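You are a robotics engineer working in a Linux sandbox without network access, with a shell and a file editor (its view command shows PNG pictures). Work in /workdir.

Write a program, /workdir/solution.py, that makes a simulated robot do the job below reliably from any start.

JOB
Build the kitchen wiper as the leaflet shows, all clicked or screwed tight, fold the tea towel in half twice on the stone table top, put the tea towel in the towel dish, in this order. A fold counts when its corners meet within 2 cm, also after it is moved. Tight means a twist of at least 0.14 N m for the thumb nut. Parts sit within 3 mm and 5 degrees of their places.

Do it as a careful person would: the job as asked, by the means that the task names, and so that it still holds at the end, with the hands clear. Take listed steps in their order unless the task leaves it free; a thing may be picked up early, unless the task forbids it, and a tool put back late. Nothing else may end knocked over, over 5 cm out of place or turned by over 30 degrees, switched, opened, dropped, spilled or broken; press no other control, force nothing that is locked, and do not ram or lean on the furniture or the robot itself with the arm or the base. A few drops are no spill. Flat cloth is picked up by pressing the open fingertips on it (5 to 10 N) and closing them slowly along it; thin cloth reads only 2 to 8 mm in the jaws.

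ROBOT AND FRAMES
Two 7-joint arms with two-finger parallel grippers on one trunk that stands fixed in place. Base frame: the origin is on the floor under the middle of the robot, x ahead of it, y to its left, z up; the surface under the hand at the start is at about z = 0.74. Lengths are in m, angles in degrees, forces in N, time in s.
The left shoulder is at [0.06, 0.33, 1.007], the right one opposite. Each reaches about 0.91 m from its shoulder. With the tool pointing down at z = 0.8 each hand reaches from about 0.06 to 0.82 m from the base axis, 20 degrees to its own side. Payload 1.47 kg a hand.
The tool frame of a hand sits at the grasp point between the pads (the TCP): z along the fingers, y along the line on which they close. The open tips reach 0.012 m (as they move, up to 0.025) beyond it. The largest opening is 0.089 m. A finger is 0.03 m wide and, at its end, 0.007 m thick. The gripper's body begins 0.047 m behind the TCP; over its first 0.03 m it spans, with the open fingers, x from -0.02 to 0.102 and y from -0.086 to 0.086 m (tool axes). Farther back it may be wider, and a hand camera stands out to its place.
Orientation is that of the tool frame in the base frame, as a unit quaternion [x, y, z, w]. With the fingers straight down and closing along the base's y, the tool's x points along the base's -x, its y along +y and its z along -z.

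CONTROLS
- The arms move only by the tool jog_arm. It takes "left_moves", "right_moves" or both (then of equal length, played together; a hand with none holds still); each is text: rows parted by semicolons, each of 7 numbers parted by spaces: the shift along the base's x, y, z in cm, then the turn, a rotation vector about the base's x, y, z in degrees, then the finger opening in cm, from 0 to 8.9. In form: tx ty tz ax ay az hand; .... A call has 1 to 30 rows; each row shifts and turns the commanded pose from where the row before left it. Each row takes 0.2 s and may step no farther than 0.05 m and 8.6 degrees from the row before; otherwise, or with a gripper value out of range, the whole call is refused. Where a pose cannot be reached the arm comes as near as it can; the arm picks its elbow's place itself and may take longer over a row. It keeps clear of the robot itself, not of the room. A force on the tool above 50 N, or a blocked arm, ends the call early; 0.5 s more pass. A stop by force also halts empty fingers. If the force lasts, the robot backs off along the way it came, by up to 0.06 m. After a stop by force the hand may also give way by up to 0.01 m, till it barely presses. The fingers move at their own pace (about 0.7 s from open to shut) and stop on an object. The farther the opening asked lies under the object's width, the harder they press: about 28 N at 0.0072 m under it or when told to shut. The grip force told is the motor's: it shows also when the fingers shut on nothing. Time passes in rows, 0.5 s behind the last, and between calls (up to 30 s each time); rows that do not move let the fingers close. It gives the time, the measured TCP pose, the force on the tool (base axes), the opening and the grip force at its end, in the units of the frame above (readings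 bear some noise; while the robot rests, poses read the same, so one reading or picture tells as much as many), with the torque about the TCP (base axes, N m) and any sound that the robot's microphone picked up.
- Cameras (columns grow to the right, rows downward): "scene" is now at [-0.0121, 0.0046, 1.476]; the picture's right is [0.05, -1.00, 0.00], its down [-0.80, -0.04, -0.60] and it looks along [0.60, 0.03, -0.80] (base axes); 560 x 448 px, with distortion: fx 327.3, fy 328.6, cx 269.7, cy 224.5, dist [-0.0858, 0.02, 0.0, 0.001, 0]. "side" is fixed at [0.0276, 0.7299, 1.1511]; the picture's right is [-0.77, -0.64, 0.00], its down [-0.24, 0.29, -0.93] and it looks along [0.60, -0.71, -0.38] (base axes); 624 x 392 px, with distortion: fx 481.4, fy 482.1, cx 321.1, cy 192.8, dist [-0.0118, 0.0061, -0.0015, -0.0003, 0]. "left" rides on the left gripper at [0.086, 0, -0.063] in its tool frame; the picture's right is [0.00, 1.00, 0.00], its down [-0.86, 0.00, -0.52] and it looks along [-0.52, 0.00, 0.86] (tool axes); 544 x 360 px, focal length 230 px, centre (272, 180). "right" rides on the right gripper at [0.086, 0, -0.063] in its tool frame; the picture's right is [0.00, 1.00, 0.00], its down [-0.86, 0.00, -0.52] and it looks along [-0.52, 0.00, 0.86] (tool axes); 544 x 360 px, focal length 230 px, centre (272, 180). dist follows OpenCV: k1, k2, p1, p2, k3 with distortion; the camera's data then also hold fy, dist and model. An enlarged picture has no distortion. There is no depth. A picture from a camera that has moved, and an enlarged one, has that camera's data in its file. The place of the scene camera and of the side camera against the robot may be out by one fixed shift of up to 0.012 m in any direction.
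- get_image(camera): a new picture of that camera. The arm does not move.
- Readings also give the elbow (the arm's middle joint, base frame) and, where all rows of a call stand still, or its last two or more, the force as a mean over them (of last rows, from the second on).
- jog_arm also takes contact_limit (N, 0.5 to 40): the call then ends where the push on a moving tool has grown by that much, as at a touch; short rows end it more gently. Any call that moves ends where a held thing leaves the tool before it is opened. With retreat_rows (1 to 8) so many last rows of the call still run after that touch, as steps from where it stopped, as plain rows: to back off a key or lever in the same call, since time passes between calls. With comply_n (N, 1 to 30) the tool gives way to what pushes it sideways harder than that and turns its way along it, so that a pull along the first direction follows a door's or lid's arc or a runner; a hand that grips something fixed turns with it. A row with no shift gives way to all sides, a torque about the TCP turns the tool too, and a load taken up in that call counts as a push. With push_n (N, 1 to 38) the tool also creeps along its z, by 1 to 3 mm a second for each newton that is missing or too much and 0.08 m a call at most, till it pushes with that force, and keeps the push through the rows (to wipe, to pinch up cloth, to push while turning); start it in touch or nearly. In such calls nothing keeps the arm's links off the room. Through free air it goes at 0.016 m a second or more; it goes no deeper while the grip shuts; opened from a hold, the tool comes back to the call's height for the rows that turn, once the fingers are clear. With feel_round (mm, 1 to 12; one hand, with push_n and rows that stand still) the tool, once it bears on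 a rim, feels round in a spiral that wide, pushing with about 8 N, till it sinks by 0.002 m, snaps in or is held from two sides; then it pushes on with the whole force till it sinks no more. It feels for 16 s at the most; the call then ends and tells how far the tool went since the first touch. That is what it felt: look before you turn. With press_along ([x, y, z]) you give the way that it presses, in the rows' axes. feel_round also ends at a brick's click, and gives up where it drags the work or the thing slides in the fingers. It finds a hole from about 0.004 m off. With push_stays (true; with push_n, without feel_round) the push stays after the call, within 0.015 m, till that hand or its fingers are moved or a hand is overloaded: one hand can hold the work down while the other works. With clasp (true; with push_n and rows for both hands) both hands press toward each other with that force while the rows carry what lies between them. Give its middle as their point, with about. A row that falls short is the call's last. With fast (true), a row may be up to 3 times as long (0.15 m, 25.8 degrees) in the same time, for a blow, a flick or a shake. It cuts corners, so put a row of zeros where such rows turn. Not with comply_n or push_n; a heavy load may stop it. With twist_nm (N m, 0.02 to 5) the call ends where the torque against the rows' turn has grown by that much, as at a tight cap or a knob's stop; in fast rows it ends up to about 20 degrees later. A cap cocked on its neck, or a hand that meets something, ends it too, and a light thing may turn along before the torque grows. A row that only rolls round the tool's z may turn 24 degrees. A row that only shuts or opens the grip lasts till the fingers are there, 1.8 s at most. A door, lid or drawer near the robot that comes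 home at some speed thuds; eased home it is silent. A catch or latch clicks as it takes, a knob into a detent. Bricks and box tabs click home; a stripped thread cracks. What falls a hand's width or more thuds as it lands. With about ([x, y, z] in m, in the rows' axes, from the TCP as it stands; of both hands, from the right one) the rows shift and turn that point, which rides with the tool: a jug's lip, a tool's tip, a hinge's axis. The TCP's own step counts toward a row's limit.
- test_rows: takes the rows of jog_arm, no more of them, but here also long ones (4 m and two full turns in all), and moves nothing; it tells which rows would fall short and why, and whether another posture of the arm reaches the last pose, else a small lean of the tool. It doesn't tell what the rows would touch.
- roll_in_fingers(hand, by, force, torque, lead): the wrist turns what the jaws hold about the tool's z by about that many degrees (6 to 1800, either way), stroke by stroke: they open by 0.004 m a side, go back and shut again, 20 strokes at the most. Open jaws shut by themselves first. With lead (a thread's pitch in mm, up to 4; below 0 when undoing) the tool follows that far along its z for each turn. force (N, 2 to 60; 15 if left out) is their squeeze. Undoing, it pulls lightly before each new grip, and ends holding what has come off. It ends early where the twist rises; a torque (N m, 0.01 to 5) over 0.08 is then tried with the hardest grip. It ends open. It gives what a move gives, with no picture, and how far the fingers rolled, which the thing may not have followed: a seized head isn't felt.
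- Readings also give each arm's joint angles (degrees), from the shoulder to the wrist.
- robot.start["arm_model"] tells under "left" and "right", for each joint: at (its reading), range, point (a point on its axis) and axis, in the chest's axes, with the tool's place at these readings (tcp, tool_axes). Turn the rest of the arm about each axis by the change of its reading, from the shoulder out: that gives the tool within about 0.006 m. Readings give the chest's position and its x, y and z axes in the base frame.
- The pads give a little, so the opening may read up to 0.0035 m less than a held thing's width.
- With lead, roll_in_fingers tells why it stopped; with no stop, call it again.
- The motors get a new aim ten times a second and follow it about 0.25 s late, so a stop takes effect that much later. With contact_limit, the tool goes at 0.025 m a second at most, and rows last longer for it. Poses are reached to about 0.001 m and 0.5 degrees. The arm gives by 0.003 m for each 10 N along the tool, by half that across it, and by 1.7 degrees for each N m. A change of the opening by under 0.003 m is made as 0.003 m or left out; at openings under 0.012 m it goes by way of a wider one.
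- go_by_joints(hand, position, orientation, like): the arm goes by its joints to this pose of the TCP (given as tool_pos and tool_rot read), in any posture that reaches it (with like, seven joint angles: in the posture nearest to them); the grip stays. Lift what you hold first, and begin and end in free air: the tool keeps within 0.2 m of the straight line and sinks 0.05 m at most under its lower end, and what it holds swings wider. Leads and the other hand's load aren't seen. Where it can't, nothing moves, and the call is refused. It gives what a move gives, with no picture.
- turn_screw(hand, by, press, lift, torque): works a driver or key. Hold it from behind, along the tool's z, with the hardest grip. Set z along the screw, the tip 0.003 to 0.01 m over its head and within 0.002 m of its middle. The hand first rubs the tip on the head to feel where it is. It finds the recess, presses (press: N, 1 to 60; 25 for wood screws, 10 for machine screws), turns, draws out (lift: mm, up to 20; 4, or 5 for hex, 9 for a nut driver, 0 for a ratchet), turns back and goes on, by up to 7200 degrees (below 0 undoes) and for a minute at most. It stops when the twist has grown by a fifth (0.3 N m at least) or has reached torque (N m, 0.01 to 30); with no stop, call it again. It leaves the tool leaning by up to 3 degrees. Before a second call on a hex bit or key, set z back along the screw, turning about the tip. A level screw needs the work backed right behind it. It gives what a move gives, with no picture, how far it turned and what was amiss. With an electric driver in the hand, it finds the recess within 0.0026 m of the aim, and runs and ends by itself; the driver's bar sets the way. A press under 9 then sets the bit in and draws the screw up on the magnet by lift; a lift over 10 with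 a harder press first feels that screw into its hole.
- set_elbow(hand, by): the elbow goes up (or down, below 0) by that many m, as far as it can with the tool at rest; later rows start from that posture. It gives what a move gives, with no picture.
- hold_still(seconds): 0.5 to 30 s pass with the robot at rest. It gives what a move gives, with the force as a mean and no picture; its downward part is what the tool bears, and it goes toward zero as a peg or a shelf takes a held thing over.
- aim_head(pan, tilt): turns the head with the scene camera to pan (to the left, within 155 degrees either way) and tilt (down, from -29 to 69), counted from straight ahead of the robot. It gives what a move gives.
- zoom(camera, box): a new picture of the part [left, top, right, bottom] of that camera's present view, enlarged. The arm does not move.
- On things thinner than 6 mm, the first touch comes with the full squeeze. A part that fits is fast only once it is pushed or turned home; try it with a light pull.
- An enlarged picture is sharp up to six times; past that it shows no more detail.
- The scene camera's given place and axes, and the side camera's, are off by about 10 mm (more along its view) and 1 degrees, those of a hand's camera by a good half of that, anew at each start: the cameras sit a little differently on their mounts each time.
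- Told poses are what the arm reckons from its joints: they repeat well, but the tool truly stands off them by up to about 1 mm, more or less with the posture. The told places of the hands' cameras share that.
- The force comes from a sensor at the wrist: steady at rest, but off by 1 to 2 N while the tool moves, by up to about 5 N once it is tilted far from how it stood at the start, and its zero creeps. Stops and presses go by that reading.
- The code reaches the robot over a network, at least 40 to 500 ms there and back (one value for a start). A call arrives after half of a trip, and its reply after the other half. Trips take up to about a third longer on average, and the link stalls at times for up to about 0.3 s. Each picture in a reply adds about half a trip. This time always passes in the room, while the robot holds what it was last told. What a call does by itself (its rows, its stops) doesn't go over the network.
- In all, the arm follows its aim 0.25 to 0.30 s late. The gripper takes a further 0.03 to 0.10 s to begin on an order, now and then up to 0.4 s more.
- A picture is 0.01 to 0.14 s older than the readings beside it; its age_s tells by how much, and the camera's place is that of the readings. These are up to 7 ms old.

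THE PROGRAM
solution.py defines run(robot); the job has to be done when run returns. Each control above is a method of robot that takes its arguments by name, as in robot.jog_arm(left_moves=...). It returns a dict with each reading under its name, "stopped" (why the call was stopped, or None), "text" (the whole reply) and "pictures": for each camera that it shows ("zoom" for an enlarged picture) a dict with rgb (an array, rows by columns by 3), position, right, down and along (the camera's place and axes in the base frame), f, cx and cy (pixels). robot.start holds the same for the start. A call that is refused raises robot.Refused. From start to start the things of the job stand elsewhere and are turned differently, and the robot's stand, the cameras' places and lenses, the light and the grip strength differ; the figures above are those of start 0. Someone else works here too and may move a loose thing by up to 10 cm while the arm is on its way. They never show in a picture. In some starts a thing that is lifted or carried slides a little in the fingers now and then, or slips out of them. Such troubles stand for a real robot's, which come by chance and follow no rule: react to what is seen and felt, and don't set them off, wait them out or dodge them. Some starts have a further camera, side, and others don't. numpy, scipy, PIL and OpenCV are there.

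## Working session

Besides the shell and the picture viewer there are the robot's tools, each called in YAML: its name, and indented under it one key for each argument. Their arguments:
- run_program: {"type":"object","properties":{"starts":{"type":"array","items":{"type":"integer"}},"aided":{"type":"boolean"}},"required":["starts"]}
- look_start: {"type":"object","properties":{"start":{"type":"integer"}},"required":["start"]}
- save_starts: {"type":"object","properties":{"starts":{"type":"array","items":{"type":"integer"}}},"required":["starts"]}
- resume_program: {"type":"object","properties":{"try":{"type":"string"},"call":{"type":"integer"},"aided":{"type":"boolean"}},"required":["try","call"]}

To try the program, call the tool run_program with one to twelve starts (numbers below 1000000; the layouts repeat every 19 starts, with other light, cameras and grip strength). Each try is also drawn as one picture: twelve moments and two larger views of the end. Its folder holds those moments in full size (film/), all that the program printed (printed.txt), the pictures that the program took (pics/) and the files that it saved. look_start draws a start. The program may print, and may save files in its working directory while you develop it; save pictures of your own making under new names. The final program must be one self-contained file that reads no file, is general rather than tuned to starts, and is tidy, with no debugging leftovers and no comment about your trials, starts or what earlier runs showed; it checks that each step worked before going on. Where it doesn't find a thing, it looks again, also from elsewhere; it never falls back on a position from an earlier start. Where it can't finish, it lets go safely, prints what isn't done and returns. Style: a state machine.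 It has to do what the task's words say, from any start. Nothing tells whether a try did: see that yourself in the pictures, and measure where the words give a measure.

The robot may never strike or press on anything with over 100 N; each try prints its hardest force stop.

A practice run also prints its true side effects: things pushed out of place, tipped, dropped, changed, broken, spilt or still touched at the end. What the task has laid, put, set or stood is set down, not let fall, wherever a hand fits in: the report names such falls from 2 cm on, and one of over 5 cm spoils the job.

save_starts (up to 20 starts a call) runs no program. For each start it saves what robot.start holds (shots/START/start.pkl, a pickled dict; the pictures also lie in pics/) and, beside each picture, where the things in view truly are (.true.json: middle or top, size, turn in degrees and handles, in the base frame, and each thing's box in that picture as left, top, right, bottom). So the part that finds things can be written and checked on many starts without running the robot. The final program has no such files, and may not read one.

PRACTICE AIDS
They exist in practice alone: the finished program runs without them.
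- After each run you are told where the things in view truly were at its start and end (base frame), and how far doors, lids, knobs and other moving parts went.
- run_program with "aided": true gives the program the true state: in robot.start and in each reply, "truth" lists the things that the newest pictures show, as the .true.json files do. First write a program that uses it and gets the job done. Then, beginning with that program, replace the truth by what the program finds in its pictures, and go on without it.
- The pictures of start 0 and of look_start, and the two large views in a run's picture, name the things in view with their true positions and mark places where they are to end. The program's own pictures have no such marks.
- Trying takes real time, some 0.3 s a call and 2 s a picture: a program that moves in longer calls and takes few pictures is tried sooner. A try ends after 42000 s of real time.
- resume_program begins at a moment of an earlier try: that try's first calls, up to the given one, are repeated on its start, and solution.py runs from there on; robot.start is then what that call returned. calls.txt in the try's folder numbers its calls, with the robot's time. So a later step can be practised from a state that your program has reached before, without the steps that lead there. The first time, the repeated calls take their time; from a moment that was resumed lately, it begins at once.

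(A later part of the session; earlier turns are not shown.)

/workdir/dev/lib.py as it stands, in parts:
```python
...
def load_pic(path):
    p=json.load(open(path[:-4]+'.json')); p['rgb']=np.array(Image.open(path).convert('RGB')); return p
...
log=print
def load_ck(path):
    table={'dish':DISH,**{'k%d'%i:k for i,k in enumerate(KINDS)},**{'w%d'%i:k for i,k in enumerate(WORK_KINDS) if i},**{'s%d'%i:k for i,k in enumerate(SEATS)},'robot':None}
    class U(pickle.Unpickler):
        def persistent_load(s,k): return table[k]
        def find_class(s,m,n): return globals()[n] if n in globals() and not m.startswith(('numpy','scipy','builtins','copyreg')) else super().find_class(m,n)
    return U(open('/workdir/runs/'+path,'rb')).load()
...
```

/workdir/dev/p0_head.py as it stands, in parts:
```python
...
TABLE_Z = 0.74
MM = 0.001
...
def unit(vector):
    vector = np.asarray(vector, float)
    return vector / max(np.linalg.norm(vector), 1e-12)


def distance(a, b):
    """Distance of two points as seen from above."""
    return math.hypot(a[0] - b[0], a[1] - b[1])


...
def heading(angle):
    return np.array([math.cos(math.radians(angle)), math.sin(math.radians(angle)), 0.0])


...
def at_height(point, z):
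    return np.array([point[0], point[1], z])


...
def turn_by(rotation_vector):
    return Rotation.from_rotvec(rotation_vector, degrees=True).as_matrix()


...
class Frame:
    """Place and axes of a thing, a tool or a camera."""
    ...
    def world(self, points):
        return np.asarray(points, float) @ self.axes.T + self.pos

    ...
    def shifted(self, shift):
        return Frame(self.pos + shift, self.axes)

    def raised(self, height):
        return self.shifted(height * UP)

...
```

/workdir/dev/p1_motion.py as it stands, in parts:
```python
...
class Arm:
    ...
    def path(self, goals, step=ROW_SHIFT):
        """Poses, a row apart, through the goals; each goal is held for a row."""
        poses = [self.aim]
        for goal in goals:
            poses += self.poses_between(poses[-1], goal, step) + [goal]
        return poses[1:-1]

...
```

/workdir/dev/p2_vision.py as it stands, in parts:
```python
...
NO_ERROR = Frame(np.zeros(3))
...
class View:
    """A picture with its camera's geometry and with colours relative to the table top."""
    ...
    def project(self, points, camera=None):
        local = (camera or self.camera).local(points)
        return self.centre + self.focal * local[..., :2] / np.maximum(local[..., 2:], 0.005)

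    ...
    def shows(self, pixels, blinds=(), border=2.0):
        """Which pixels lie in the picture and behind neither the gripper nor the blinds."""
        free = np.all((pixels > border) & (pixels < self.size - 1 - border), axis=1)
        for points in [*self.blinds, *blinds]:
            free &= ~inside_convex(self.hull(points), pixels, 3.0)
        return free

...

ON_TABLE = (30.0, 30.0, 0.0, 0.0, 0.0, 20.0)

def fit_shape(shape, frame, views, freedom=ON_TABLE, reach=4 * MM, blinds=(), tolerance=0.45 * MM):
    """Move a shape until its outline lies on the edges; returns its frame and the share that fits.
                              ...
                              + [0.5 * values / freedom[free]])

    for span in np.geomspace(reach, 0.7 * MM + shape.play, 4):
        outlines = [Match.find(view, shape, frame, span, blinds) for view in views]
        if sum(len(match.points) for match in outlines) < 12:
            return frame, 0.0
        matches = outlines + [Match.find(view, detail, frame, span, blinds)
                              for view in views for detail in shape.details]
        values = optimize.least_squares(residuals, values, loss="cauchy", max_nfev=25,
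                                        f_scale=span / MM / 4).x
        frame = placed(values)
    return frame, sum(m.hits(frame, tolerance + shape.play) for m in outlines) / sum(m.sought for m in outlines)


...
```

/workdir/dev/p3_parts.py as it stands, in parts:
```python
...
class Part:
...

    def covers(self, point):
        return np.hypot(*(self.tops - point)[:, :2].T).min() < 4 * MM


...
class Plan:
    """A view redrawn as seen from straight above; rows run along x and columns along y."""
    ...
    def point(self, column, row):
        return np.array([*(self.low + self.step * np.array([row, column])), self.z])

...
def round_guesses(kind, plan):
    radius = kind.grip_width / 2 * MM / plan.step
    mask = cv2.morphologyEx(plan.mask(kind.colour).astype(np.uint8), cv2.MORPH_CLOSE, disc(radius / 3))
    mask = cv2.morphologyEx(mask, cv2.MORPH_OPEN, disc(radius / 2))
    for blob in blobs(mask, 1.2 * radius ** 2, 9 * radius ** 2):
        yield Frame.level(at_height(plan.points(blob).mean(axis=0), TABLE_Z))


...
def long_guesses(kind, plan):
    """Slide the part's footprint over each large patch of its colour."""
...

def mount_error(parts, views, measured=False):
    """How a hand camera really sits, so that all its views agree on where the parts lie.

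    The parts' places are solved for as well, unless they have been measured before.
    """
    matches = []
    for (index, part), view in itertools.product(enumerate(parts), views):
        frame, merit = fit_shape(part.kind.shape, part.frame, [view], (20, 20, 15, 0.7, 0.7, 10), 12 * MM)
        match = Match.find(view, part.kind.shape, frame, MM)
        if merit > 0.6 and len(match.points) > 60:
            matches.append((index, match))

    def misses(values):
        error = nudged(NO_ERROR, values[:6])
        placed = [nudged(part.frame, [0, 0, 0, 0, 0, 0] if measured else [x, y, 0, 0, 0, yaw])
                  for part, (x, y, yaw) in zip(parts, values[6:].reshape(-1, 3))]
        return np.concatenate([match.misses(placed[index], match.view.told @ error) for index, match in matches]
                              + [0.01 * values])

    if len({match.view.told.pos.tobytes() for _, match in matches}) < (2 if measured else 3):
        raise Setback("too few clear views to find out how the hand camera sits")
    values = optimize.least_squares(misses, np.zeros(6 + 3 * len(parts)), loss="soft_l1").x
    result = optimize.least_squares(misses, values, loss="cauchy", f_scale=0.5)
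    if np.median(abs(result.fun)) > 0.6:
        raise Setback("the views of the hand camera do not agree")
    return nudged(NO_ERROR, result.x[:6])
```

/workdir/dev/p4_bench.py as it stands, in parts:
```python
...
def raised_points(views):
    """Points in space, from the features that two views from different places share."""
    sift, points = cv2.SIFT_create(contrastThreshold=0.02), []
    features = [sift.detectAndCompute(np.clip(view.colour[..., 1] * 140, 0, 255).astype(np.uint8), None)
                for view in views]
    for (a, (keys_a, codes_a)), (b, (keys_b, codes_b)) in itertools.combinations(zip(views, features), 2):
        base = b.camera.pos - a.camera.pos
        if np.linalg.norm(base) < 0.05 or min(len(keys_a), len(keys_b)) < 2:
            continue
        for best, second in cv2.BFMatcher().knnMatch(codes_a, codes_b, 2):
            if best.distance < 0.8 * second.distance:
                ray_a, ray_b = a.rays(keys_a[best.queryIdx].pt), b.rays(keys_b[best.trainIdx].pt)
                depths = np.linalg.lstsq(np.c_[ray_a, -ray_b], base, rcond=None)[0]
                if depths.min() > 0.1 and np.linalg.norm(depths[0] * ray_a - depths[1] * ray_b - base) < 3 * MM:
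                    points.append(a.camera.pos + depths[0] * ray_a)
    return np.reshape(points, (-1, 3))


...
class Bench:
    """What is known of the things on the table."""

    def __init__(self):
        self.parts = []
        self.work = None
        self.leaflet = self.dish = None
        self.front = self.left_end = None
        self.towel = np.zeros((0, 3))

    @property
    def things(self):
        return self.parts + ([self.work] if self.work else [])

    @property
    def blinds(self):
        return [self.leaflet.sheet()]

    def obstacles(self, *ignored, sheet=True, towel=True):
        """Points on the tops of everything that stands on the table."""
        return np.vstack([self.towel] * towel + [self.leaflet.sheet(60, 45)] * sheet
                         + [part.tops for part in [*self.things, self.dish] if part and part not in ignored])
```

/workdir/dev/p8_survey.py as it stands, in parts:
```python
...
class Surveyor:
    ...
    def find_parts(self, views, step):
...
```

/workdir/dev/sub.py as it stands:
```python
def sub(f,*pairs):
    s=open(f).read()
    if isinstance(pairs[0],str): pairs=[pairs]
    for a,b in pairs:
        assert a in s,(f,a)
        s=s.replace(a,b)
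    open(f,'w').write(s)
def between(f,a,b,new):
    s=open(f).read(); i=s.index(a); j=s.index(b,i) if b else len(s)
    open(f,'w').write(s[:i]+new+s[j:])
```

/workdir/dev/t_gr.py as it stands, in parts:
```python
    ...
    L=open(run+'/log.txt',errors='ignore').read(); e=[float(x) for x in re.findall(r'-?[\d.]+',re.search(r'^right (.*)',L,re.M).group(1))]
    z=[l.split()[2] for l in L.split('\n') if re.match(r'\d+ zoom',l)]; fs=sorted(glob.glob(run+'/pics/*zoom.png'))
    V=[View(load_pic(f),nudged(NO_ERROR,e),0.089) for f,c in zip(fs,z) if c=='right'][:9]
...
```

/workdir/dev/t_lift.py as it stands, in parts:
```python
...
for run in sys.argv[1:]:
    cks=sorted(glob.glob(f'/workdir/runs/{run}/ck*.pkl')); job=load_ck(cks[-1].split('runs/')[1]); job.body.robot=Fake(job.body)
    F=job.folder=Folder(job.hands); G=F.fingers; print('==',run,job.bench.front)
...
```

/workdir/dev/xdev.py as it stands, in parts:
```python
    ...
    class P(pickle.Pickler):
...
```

```bash
cd /workdir/runs; grep -v "zoom\|jog_\|go_b" 070_start88/log.txt | head -34 | cut -c1-200; echo; grep -v "zoom" 070_start79/log.txt | grep -B12 -m1 "SETBACK" | cut -c1-170; echo;  grep -v "zoom" 070_start80/log.txt | grep -B8 -m1 "SETBACK" | cut -c1-170; grep -h "  rubber strip" 070_start79/log.txt 070_start80/log.txt 070_start89/log.txt | head -9; cat ../dev/lib.py
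```

```text
STATE survey 0 
survey [ 0.6105 -4.1853 -7.0163] [-0.2131 -0.4213  0.8265]
close [-0.5385 -2.9805 -4.999 ] [-0.1225 -0.3006  0.7413]
SETBACK the views of the hand camera do not agree
CHECKPOINT 39 recover
STATE recover 0 
   rubber strip [ 0.3908 -0.0047  0.74  ] -86.9 1.0 [([0.385, -0.005, 0.746], -87.0, 0)]
   clamp bar [0.5793 0.0915 0.74  ] -97.2 1.0 [([0.578, 0.091, 0.744], -97.0, 0)]
   wiper handle [0.4127 0.2826 0.74  ] -86.5 0.99 [([0.505, 0.287, 0.754], -87.0, 0)]
   black button [0.5359 0.3596 0.74  ] -19.2 1.0 [([0.535, 0.357, 0.745], 157.0, 0)]
   black button [0.4411 0.4023 0.74  ] 3.0 1.0 [([0.457, 0.438, 0.745], 96.0, 0), ([0.441, 0.4, 0.745], 10.0, 0)]
   black button [0.4576 0.4406 0.74  ] 24.1 1.0 [([0.457, 0.438, 0.745], 96.0, 0)]
   black button [0.3651 0.1948 0.74  ] -54.7 1.0 [([0.365, 0.194, 0.745], -179.0, 0)]
   thumb nut [0.5403 0.3998 0.74  ] 4.3 1.0 [([0.54, 0.397, 0.746], -106.0, 0)]
   thumb nut [0.7684 0.3167 0.74  ] 1.5 1.0 [([0.765, 0.315, 0.746], -172.0, 0)]
   grip pad [ 0.6687 -0.0016  0.74  ] -25.9 1.0 [([0.667, 0.0, 0.745], 113.0, 0)]
   grip pad [0.7329 0.2262 0.74  ] 0.4 0.95 [([0.731, 0.224, 0.745], -150.0, 0)]
   hanging eyelet [0.6667 0.2755 0.74  ] -1.0 1.0 [([0.665, 0.274, 0.749], 126.0, 0)]
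   wiper head [ 0.4737 -0.0281  0.74  ] 89.3 0.0 [([0.472, -0.028, 0.757], -91.0, 0)]
STATE survey 0 
survey [-0.1351 -4.4277 -6.6957] [-0.2578 -0.3407  0.7766]
close [-0.8122 -2.8219 -5.136 ] [-0.113  -0.2778  0.6895]
SETBACK the views of the hand camera do not agree
CHECKPOINT 78 recover
STATE recover 0 
   rubber strip [ 0.3909 -0.0049  0.74  ] -86.9 0.98 [([0.385, -0.005, 0.746], -87.0, 0)]
   clamp bar [0.5794 0.0912 0.74  ] -97.1 0.94 [([0.578, 0.091, 0.744], -97.0, 0)]
   wiper handle [0.4126 0.2825 0.74  ] -86.5 0.97 [([0.505, 0.287, 0.754], -87.0, 0)]
   black button [0.536  0.3595 0.74  ] 0.2 1.0 [([0.535, 0.357, 0.745], 157.0, 0)]
   black button [0.4413 0.4021 0.74  ] -0.0 1.0 [([0.457, 0.438, 0.745], 96.0, 0), ([0.441, 0.4, 0.745], 10.0, 0)]
   black button [0.4577 0.4404 0.74  ] 50.1 1.0 [([0.457, 0.438, 0.745], 96.0, 0)]
   black button [0.3651 0.1943 0.74  ] 0.3 1.0 [([0.365, 0.194, 0.745], -179.0, 0)]
   thumb nut [0.5409 0.3985 0.74  ] 92.1 1.0 [([0.54, 0.397, 0.746], -106.0, 0)]
   thumb nut [0.7683 0.317  0.74  ] -43.4 1.0 [([0.765, 0.315, 0.746], -172.0, 0)]

   thumb nut [0.639  0.4299 0.74  ] -60.3 1.0 [([0.638, 0.428, 0.746], 131.0, 0)]
   grip pad [0.7092 0.1718 0.74  ] -45.5 1.0 [([0.708, 0.172, 0.745], 66.0, 0)]
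   grip pad [0.4754 0.0716 0.74  ] 54.7 1.0 [([0.476, 0.072, 0.745], 89.0, 0)]
   hanging eyelet [0.5601 0.5424 0.74  ] 2.2 0.97 [([0.56, 0.54, 0.749], -153.0, 0)]
   wiper head [0.4208 0.1148 0.74  ] 89.8 0.0 [([0.421, 0.115, 0.757], -90.0, 0)]
CHECKPOINT 39 plan
STATE plan 0 
site 1.01 [0.4208 0.1148 0.74  ] -90 from [0.4208 0.1148 0.74  ] 90
STATE take_part 0 rubber strip
40 t82.9 jog_ r 12  [ 0.3588 -0.4502  1.0494] y99.8 l0.1 F [-0.1 -0.3 -0.2] Tz -0.01 g 0.0888 0.1 J-17/-4 
41 t85.5 jog_ l 10  [0.3837 0.1498 0.8146] y89.8 l0.2 F [0.1 0.2 0. ] Tz -0.01 g 0.0168 0.1 J20/9 
  follow 0.71 6 0.71 [ 12.8417 -16.2262   0.    ] [ 0.   0.  -0.2]
SETBACK no hand can get at the rubber strip

40 t92.5 jog_ r 12  [ 0.3589 -0.4502  1.0491] y100.3 l0.2 F [ 0.2 -0.2 -0.1] Tz 0.01 g 0.0888 0.0 J-17/-4 
41 t95.5 jog_ l 11  [0.4491 0.1176 0.8144] y91.1 l0.3 F [-0.1  0.  -0.1] Tz 0.0 g 0.0164 0.1 J-12/40 
  follow 0.67 6 0.67 [-20.1002  -0.8886   0.    ] [ 0.   0.  -0.9]
43 t97.7 jog_ l 5  [0.4288 0.1171 0.8151] y90.2 l0.3 F [ 0.5 -0.3  0.3] Tz 0.0 g 0.0164 0.1 J-12/42 
  follow 0.74 6 0.72 [-0.8374 -4.7289  0.    ] [0. 0. 0.]
45 t99.1 jog_ l 1  [0.4277 0.1172 0.8069] y90.2 l0.3 F [ 0.6 -0.2  0.4] Tz 0.01 g 0.0164 0.0 J-12/41 
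46 t101.4 jog_ l 8 {'contact_limit': 5} [0.428  0.1175 0.7699] y89.8 l0.3 F [ 0.8 -0.2  0.8] Tz 0.01 g 0.0164 0.0 J-8/37 
47 t102.6 jog_ l 1  [0.4281 0.1174 0.77  ] y89.8 l0.3 F [ 0.8 -0.1  0.7] Tz 0.01 g 0.0 23.2 J-9/37 
SETBACK the fingers missed the rubber strip
   rubber strip [0.365  0.1498 0.74  ] -90.0 0.99 [([0.361, 0.15, 0.746], -90.0, 0)]
   rubber strip [0.3781 0.1779 0.74  ] -90.1 0.99 [([0.374, 0.178, 0.746], -90.0, 0)]
   rubber strip [0.4308 0.1179 0.74  ] -89.1 0.98 [([0.426, 0.118, 0.746], -89.0, 0)]
   rubber strip [0.4585 0.0418 0.74  ] -90.0 1.0 [([0.453, 0.042, 0.746], -90.0, 0)]
   rubber strip [0.4585 0.0574 0.74  ] -90.6 0.97 [([0.454, 0.058, 0.746], -91.0, 0)]
   rubber strip [0.469 0.056 0.74 ] -69.2 0.88 [([0.467, 0.055, 0.75], -68.0, 3)]
   rubber strip [0.4689 0.0562 0.74  ] -69.3 0.89 [([0.467, 0.055, 0.75], -68.0, 3)]
   rubber strip [0.4694 0.0561 0.74  ] -69.2 0.91 [([0.467, 0.055, 0.75], -68.0, 3)]
   rubber strip [0.469  0.0563 0.74  ] -69.1 0.84 [([0.467, 0.055, 0.75], -68.0, 3)]
import glob,os,pickle,json,sys
_d=os.path.dirname(os.path.abspath(__file__))
for _f in sorted(glob.glob(_d+'/p[0-9]*.py')):
    exec(compile(open(_f).read(),_f,'exec'))
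np.set_printoptions(precision=4,suppress=True,linewidth=170)
from PIL import Image
def overlay(view,items,scale=2):
    im=cv2.resize(np.clip(view.colour*140,0,255).astype(np.uint8),None,fx=scale,fy=scale,interpolation=cv2.INTER_CUBIC)
    for shape,frame,*bl in items:
        for p in view.outline(shape,frame,*bl)[3]:
            cv2.circle(im,tuple(np.round(((p+0.5)*scale-0.5)*8).astype(int).tolist()),6,(0,255,0),-1,cv2.LINE_AA,3)
    return im
def sheet(ims,cols=3,out='/workdir/pics/m.png',scale=1):
    if scale!=1: ims=[cv2.resize(i,None,fx=scale,fy=scale,interpolation=cv2.INTER_AREA) for i in ims]
    h=max(i.shape[0] for i in ims); w=max(i.shape[1] for i in ims)
    W=np.zeros((h*((len(ims)+cols-1)//cols),w*min(cols,len(ims)),3),np.uint8)
    for j,i in enumerate(ims): W[h*(j//cols):h*(j//cols)+i.shape[0],w*(j%cols):w*(j%cols)+i.shape[1]]=i
    Image.fromarray(W).save(out)
def load_pic(path):
    p=json.load(open(path[:-4]+'.json')); p['rgb']=np.array(Image.open(path).convert('RGB')); return p
def true_things(s):
    th={}
    for f in sorted(glob.glob(f'/workdir/shots/{s%19}/pics/*.true.json')):
        for t in json.load(open(f))['things']: th[(t['name'],tuple(t.get('centre',t.get('top'))))]=t
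    return list(th.values())
def true_frame(t):
    f=Frame.level(at_height(t['centre'],0.74),t['yaw'])
    o={'rubber strip':4,'wiper handle':-93.75}.get(t['name'],0)
    return Frame(f.world([0,o*MM,0]),f.axes)
log=print
def load_ck(path):
    table={'dish':DISH,**{'k%d'%i:k for i,k in enumerate(KINDS)},**{'w%d'%i:k for i,k in enumerate(WORK_KINDS) if i},**{'s%d'%i:k for i,k in enumerate(SEATS)},'robot':None}
    class U(pickle.Unpickler):
        def persistent_load(s,k): return table[k]
        def find_class(s,m,n): return globals()[n] if n in globals() and not m.startswith(('numpy','scipy','builtins','copyreg')) else super().find_class(m,n)
    return U(open('/workdir/runs/'+path,'rb')).load()
def draw(*a): pass
COUNT=[0]
def shot(*a): pass
def seen(*a): pass
def gaps(*a): pass
def load_cloth(path,remask=False):
    z=np.load(path); pl=Plan.__new__(Plan); pl.step=MM; pl.z=float(z['z']); pl.low=z['low']; pl.raw=z['raw'].astype(np.float32)/160; pl.colour=z['colour'].astype(np.float32)/160; pl.seen=z['seen']
    c=Cloth(pl,z['mask']); c.true=z['true']; return c
Arm.is_stuck=False; Folder.scoops=0
```

```bash
cd /workdir/dev; cat > t_mt.py <<'E'
from lib import *
import lib,multiprocessing as mp
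_ls=optimize.least_squares
def one(d):
    try:
        ck=sorted(glob.glob(d+'/ck*.pkl'))[0]; job=load_ck(ck[14:]); P=sorted(glob.glob(d+'/pics/*zoom.png'),key=lambda p:int(os.path.basename(p).split('_')[0]))
        R=[View(load_pic(p),NO_ERROR,0.0888) for p in P[16:25]]
        long=[p for p in job.bench.things if not p.kind.is_round]; out=[]
        def ls(*a,**k):
            r=_ls(*a,**k)
            if k.get('f_scale')==0.5 and 'max_nfev' not in k: out.append((round(float(np.median(abs(r.fun))),2),len(r.fun),r.x[:6].round(1)))
            return r
        optimize.least_squares=ls
        try: mount_error(long,R,True)
        except Setback as e: pass
        return d[14:],out
    except Exception as e: return d,repr(e)
with mp.Pool(6) as p:
    for r in p.map(one,sorted(glob.glob('/workdir/runs/070_*')+glob.glob('/workdir/runs/069_*'))): print(*r)
E
python3 t_mt.py; cat > looks.py <<'E'
import glob,re,collections,numpy as np
R=collections.defaultdict(list)
for f in sorted(glob.glob('/workdir/runs/06[3789]_*/log.txt')+glob.glob('/workdir/runs/07*_*/log.txt')):
    kind=None
    for l in open(f):
        m=re.match(r'STATE (?:take_part|shift_part) \d+ (.*)',l); 
        if l.startswith('STATE'): kind=m[1] if m else ('work'+l.split()[2] if 'move_work' in l or 'aside' in l else None)
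        if 'contact_limit' in l: kind=None
        if kind and l.startswith('  follow'): R[kind].append((float(l.split()[1]),f[14:25]))
for k,a in sorted(R.items()): a.sort(); print(k,len(a),np.percentile([x[0] for x in a],[10,50]).round(2),' '.join('%.2f:%s'%(x[0],x[1][1:3]+'_'+x[1][9:]) for x in a if 0.57<x[0]<0.88)[:330])
E
python3 looks.py
```

```text
069_start57 [(0.35, 3267, array([-2.8,  2.3,  4.4,  0. , -0.4, -0.1]))]
069_start60 [(0.42, 2436, array([ 1. ,  3.5,  9.5, -0.1, -0.1, -0.2]))]
069_start63 [(0.35, 2726, array([-3. , -5.3,  1.2, -0.4, -0.1, -0. ]))]
069_start64 [(0.36, 4078, array([ -0.7,  -1.4, -12. ,  -0.3,   0.3,   0. ]))]
069_start65 [(0.29, 2143, array([ 6.4,  0. ,  2.9,  0.1,  0.2, -0.1]))]
069_start66 [(0.57, 3467, array([  1.8,  -6.6, -17.9,  -0.6,   0.3,   0.5]))]
069_start68 [(0.43, 1977, array([-7.1,  3.9,  8.1,  0.1, -0.1, -0.2]))]
069_start69 [(0.4, 3414, array([ 0.2, -4.2,  9.3, -0.8,  0.5,  0. ]))]
069_start71 [(0.41, 1841, array([-0.1,  4.6,  7.4,  0.1, -0.4, -0.2]))]
069_start72 [(0.3, 2423, array([-0.8,  0.2,  3.7, -0.5, -0.4,  0.1]))]
069_start73 [(0.43, 2621, array([-1.3, -2.7,  4.5,  0.7, -0.4,  0.3]))]
069_start75 [(0.44, 2675, array([-0.2,  4. , -8.1, -0.3, -0.1,  0.6]))]
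070_start76 [(0.39, 3457, array([-2.3, -3.4,  2. , -0.3, -0. , -0.3]))]
070_start77 [(0.27, 2097, array([-7.2, -1.9, -3.3,  0.6, -0.3,  0.7]))]
070_start79 [(0.38, 2532, array([ 5.2, -5.3,  2.5, -0.4, -0. ,  0.5]))]
070_start80 [(0.33, 2415, array([-1. , -1.6,  2.4,  0.1,  0.7, -0.3]))]
070_start82 [(0.41, 2761, array([ 5.9,  4.1,  2.8,  0.3, -0.3, -0.1]))]
070_start85 [(0.46, 3005, array([ 4.4, -1.9,  4. ,  0.9,  0.1, -0.6]))]
070_start87 [(0.33, 1924, array([-6.1, -0.4,  2.2,  0.2, -0.7,  0.1]))]
070_start88 [(0.63, 3098, array([-3.7,  2.5, 12.3, -0. ,  0.2,  0.3]))]
070_start89 [(0.3, 2750, array([-0.3, -1.8, 16.1, -0.1,  0.2, -0.4]))]
070_start90 [(0.52, 1873, array([-1.1,  0.7, -3.2, -0.8, -0.3,  0.5]))]
070_start93 [(0.41, 2567, array([-3.6, -3.5, -7.1,  0.6, -0.4,  0.4]))]
070_start94 [(0.43, 2347, array([-2.2,  4.7, 13.2, -0.2, -0.3,  0.2]))]
black button 256 [0.98 1.  ] 
clamp bar 79 [0.97 1.  ] 0.67:67_10 0.67:67_10 0.67:67_10 0.68:67_10 0.69:67_10 0.69:67_10 0.69:67_10
grip pad 149 [1. 1.] 0.61:69_68 0.63:63_15 0.65:67_11 0.68:69_72
hanging eyelet 64 [1. 1.] 
rubber strip 71 [0.87 0.92] 0.67:70_80 0.71:70_79 0.74:70_80 0.81:70_89 0.82:70_89 0.82:70_89 0.86:70_89 0.87:63_1/ 0.87:70_89
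thumb nut 148 [1. 1.] 0.61:69_71 0.63:69_71 0.65:69_71 0.69:69_71
wiper handle 61 [1. 1.] 
work0 28 [1. 1.] 
work1 4 [0.68 0.94] 
work10 1 [0.99 0.99] 
work12 55 [1. 1.] 
work6 18 [0.99 1.  ] 
work8 4 [0.94 1.  ] 
work9 1 [1. 1.] 
```

```bash
cd /workdir/dev; mkdir -p old9; cp p*.py old9/; cat >> lib.py <<'E'
def zooms(run):
    d='/workdir/runs/'+run
    P=sorted(glob.glob(d+'/pics/*zoom.png'),key=lambda p:int(os.path.basename(p).split('_')[0]))
    Z=[(int(l.split()[0]),l.split()[2]) for l in open(d+'/log.txt') if re.match(r'\d+ zoom',l)]
    return [(n,s,p) for (n,s),p in zip(Z,P)]
def recovery(run,k=0):
    """job at k-th recover, the tour views of it, truth lines"""
    L=open('/workdir/runs/'+run+'/log.txt').read().split('\n')
    i=[i for i,l in enumerate(L) if l.startswith('CHECKPOINT') and l.endswith('recover')][k]; n=int(L[i].split()[1])
    j=next(j for j in range(i+2,len(L)) if L[j].startswith('STATE')); m=max(int(l.split()[0]) for l in L[i:j] if re.match(r'\d+ ',l))
    job=load_ck(run+'/ck%04d.pkl'%n)
    V=[View(load_pic(p),job.hands.eyes[getattr(job.body,s)].error,0.0888) for c,s,p in zooms(run) if n<c<=m]
    return job,V,[l for l in L[i:j] if l.startswith('   ')]
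E
cat > t_st0.py <<'E'
from lib import *
import multiprocessing as mp
def one(r):
    job,V,T=recovery(r); step=job.builder.step; b=job.bench
    job.surveyor.find_parts(V[:12],step); o=[]
    for p in b.parts:
        bl=b.blinds
        f,m=fit_shape(p.kind.shape,p.frame,V[:12],reach=3*MM,blinds=bl)
        f2,m2=fit_shape(p.kind.shape,p.frame,V[:12],(30,30,20,10,10,20),reach=(3 if p.kind.is_round else 10)*MM,blinds=bl)
        o.append('%s %.2f/%.2f z%.0f t%.0f'%(p.kind.name.split()[1][:3],m,m2,(f2.pos[2]-.74)*1000,f2.tilt))
    return r,step,' | '.join(o)
with mp.Pool(6) as p:
    for r in p.map(one,['069_start71','070_start87','067_start10','070_start89','067_start33','069_start66','069_start72','070_start93','070_start79','070_start80']): print(*r)
E
time python3 t_st0.py
```

```text
069_start71 8 nut 0.56/0.73 z5 t15 | pad 0.93/0.92 z0 t1 | pad 0.95/0.92 z0 t3 | eye 0.94/0.99 z0 t1
070_start87 8 pad 0.93/0.94 z-1 t2 | pad 0.94/0.95 z-1 t1 | eye 0.98/0.99 z-1 t3
067_start10 1 bar 0.40/0.89 z9 t3 | han 0.89/0.88 z-0 t0 | but 0.97/1.00 z0 t3 | but 1.00/1.00 z-0 t2 | but 0.99/0.99 z-1 t2 | but 1.00/0.99 z-0 t9 | nut 0.91/0.87 z0 t14 | nut 0.91/0.96 z1 t10 | eye 0.96/0.98 z-0 t2
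070_start89 0 str 0.53/0.95 z4 t3 | bar 0.78/0.89 z2 t11 | han 0.94/0.94 z-0 t1 | but 0.96/0.99 z-0 t12 | but 1.00/1.00 z-0 t4 | but 0.99/0.97 z-0 t8 | but 0.99/1.00 z-0 t1 | nut 0.94/0.94 z0 t8 | nut 0.97/0.94 z1 t6 | pad 0.89/0.88 z-0 t1 | pad 0.86/0.90 z-1 t2 | eye 0.97/0.96 z-0 t3
067_start33 1 bar 0.90/0.94 z0 t5 | han 0.90/0.89 z0 t1 | but 0.99/0.97 z1 t2 | but 1.00/0.99 z0 t10 | but 1.00/1.00 z0 t3 | but 0.87/0.87 z1 t6 | nut 0.78/0.85 z2 t4 | nut 0.98/0.99 z0 t5 | pad 0.94/0.95 z-1 t2 | pad 0.93/0.90 z-1 t4 | eye 0.99/1.00 z0 t2
069_start66 1 bar 0.98/0.98 z-0 t1 | han 0.97/0.97 z0 t0 | but 1.00/1.00 z0 t2 | but 1.00/1.00 z-0 t0 | but 1.00/1.00 z0 t1 | but 1.00/1.00 z0 t4 | nut 1.00/0.99 z0 t4 | nut 0.99/0.99 z-0 t4 | pad 0.97/0.99 z-0 t2 | pad 1.00/1.00 z-0 t1 | eye 1.00/1.00 z-0 t0
069_start72 8 nut 0.93/0.94 z1 t7 | pad 0.89/0.86 z-1 t3 | pad 0.72/0.77 z-0 t4 | eye 0.95/0.97 z-0 t2
070_start93 8 nut 0.99/0.99 z0 t8 | pad 0.92/0.88 z-1 t2 | pad 0.96/0.95 z-1 t3 | eye 0.99/0.99 z-0 t1
070_start79 0 str 0.95/0.94 z0 t1 | bar 0.96/0.95 z-0 t5 | han 0.92/0.92 z0 t0 | but 1.00/1.00 z-0 t1 | but 0.99/1.00 z-0 t5 | but 1.00/0.99 z-0 t4 | but 1.00/1.00 z0 t2 | nut 0.97/1.00 z-0 t5 | nut 0.97/0.97 z0 t3 | pad 0.90/0.88 z-1 t5 | pad 0.87/0.93 z-1 t3 | eye 0.95/0.97 z-0 t3
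070_start80 0 str 0.97/0.97 z-0 t1 | bar 0.93/0.95 z0 t6 | han 0.95/0.94 z-0 t1 | but 1.00/1.00 z-0 t1 | but 0.99/1.00 z-0 t6 | but 1.00/1.00 z0 t3 | but 0.99/1.00 z-0 t2 | nut 0.96/0.95 z0 t1 | nut 0.98/0.99 z0 t2 | pad 0.95/0.95 z-1 t2 | pad 0.66/0.72 z-4 t18 | eye 0.97/0.96 z-0 t2
real	0m56.215s
user	1m46.601s
sys	0m3.506s
```

```bash
cd /workdir/dev; cat sub.py; cat > /tmp/e.py <<'E'
from sub import *
f='p3_parts.py'
sub(f,'''    if np.median(abs(result.fun)) > 0.6:''','''    if np.median(abs(result.fun)) > (1.3 if measured else 0.7):''')
sub(f,'''    def covers(self, point):
''','''    @property
    def lies_flat(self):
        return self.frame.axes[2, 2] > 1 - 1e-9 and abs(self.frame.pos[2] - TABLE_Z) < 1e-6

    @property
    def is_toppled(self):
        return self.frame.axes[2, 2] < 0.75

    def covers(self, point):
''')
sub(f,'''def mount_error(''','''def meeting_point(start, ray, other_start, other_ray):
    """Where the rays from two cameras meet, or None."""
    base = other_start - start
    depths = np.linalg.lstsq(np.c_[ray, -other_ray], base, rcond=None)[0]
    meet = depths.min() > 0.1 and np.linalg.norm(depths[0] * ray - depths[1] * other_ray - base) < 3 * MM
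    return start + depths[0] * ray if meet and np.linalg.norm(base) > 0.05 else None


def fallen_guesses(kind, views, low, high, blinds):
    """Rough frames for a part that may lie on top of something."""
    z = TABLE_Z + (8 + kind.height / 2) * MM
    plans = [Plan(view, low, high, z, MM if kind.is_round else 2 * MM, blinds) for view in views]
    if not kind.is_round:
        return [guess.raised(6 * MM) for plan in plans for guess in long_guesses(kind, plan)]
    rays = [(view.camera.pos, unit(at_height(guess.pos, z) - view.camera.pos))
            for view, plan in zip(views, plans) for guess in round_guesses(kind, plan)]
    points = [meeting_point(*ray, *other) for ray, other in itertools.combinations(rays, 2)]
    return [Frame(point).raised(-kind.height / 2 * MM) for point in points if point is not None and 0 < point[2] - TABLE_Z < 0.05]


def fit_fallen(kind, guesses, views, blinds, taken):
    """The part that fits best at one of the guesses, however it lies, other than at the places that are taken."""
    turns = [np.eye(3)] + [turn_by([180, 0, 0]), *(turn_by(90 * heading(angle)) for angle in range(0, 360, 45))] * kind.is_round
    tried, found = list(taken), []
    for guess in guesses:
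        middle = Part(kind, guess).middle
        if all(np.linalg.norm(middle - place) > 0.008 for place in tried):
            tried.append(middle)
            showing = [view for view in views if view.shows(view.project(guess.world(kind.tops)), blinds).any()]
            frames = [Frame(middle, turn) @ guess.shifted(-middle) for turn in turns]
            found += [Part(kind, *fit_shape(kind.close_shape, frame, showing, ANY_WAY, (4 if kind.is_round else 12) * MM, blinds))
                      for frame in frames]
    found = [part for part in found if all(np.linalg.norm(part.middle - place) > 0.008 for place in taken)]
    return max(found, key=lambda part: part.merit + 0.02 * part.frame.axes[2, 2], default=Part(kind, NO_ERROR))


def mount_error(''')
sub('p2_vision.py','''ON_TABLE = (30.0, 30.0, 0.0, 0.0, 0.0, 20.0)''','''ON_TABLE, ANY_WAY = (30, 30, 0, 0, 0, 20), (20, 20, 15, 8, 8, 15)''')
f='p4_bench.py'
between(f,'''        base = b.camera.pos - a.camera.pos''','''    return np.reshape(points, (-1, 3))''','''        if distance(a.camera.pos, b.camera.pos) < 0.05 or min(len(keys_a), len(keys_b)) < 2:
            continue
        points += [meeting_point(a.camera.pos, a.rays(keys_a[best.queryIdx].pt), b.camera.pos, b.rays(keys_b[best.trainIdx].pt))
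                   for best, second in cv2.BFMatcher().knnMatch(codes_a, codes_b, 2) if best.distance < 0.8 * second.distance]
''')
sub(f,'''    return np.reshape(points, (-1, 3))''','''    return np.reshape([point for point in points if point is not None], (-1, 3))''')
E
PYTHONPATH=. python3 /tmp/e.py; sed -n '/^def raised_points/,/^@dataclass/p' p4_bench.py
```

```text
def sub(f,*pairs):
    s=open(f).read()
    if isinstance(pairs[0],str): pairs=[pairs]
    for a,b in pairs:
        assert a in s,(f,a)
        s=s.replace(a,b)
    open(f,'w').write(s)
def between(f,a,b,new):
    s=open(f).read(); i=s.index(a); j=s.index(b,i) if b else len(s)
    open(f,'w').write(s[:i]+new+s[j:])
def raised_points(views):
    """Points in space, from the features that two views from different places share."""
    sift, points = cv2.SIFT_create(contrastThreshold=0.02), []
    features = [sift.detectAndCompute(np.clip(view.colour[..., 1] * 140, 0, 255).astype(np.uint8), None)
                for view in views]
    for (a, (keys_a, codes_a)), (b, (keys_b, codes_b)) in itertools.combinations(zip(views, features), 2):
        if distance(a.camera.pos, b.camera.pos) < 0.05 or min(len(keys_a), len(keys_b)) < 2:
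            continue
        points += [meeting_point(a.camera.pos, a.rays(keys_a[best.queryIdx].pt), b.camera.pos, b.rays(keys_b[best.trainIdx].pt))
                   for best, second in cv2.BFMatcher().knnMatch(codes_a, codes_b, 2) if best.distance < 0.8 * second.distance]
    return np.reshape([point for point in points if point is not None], (-1, 3))


@dataclass
```

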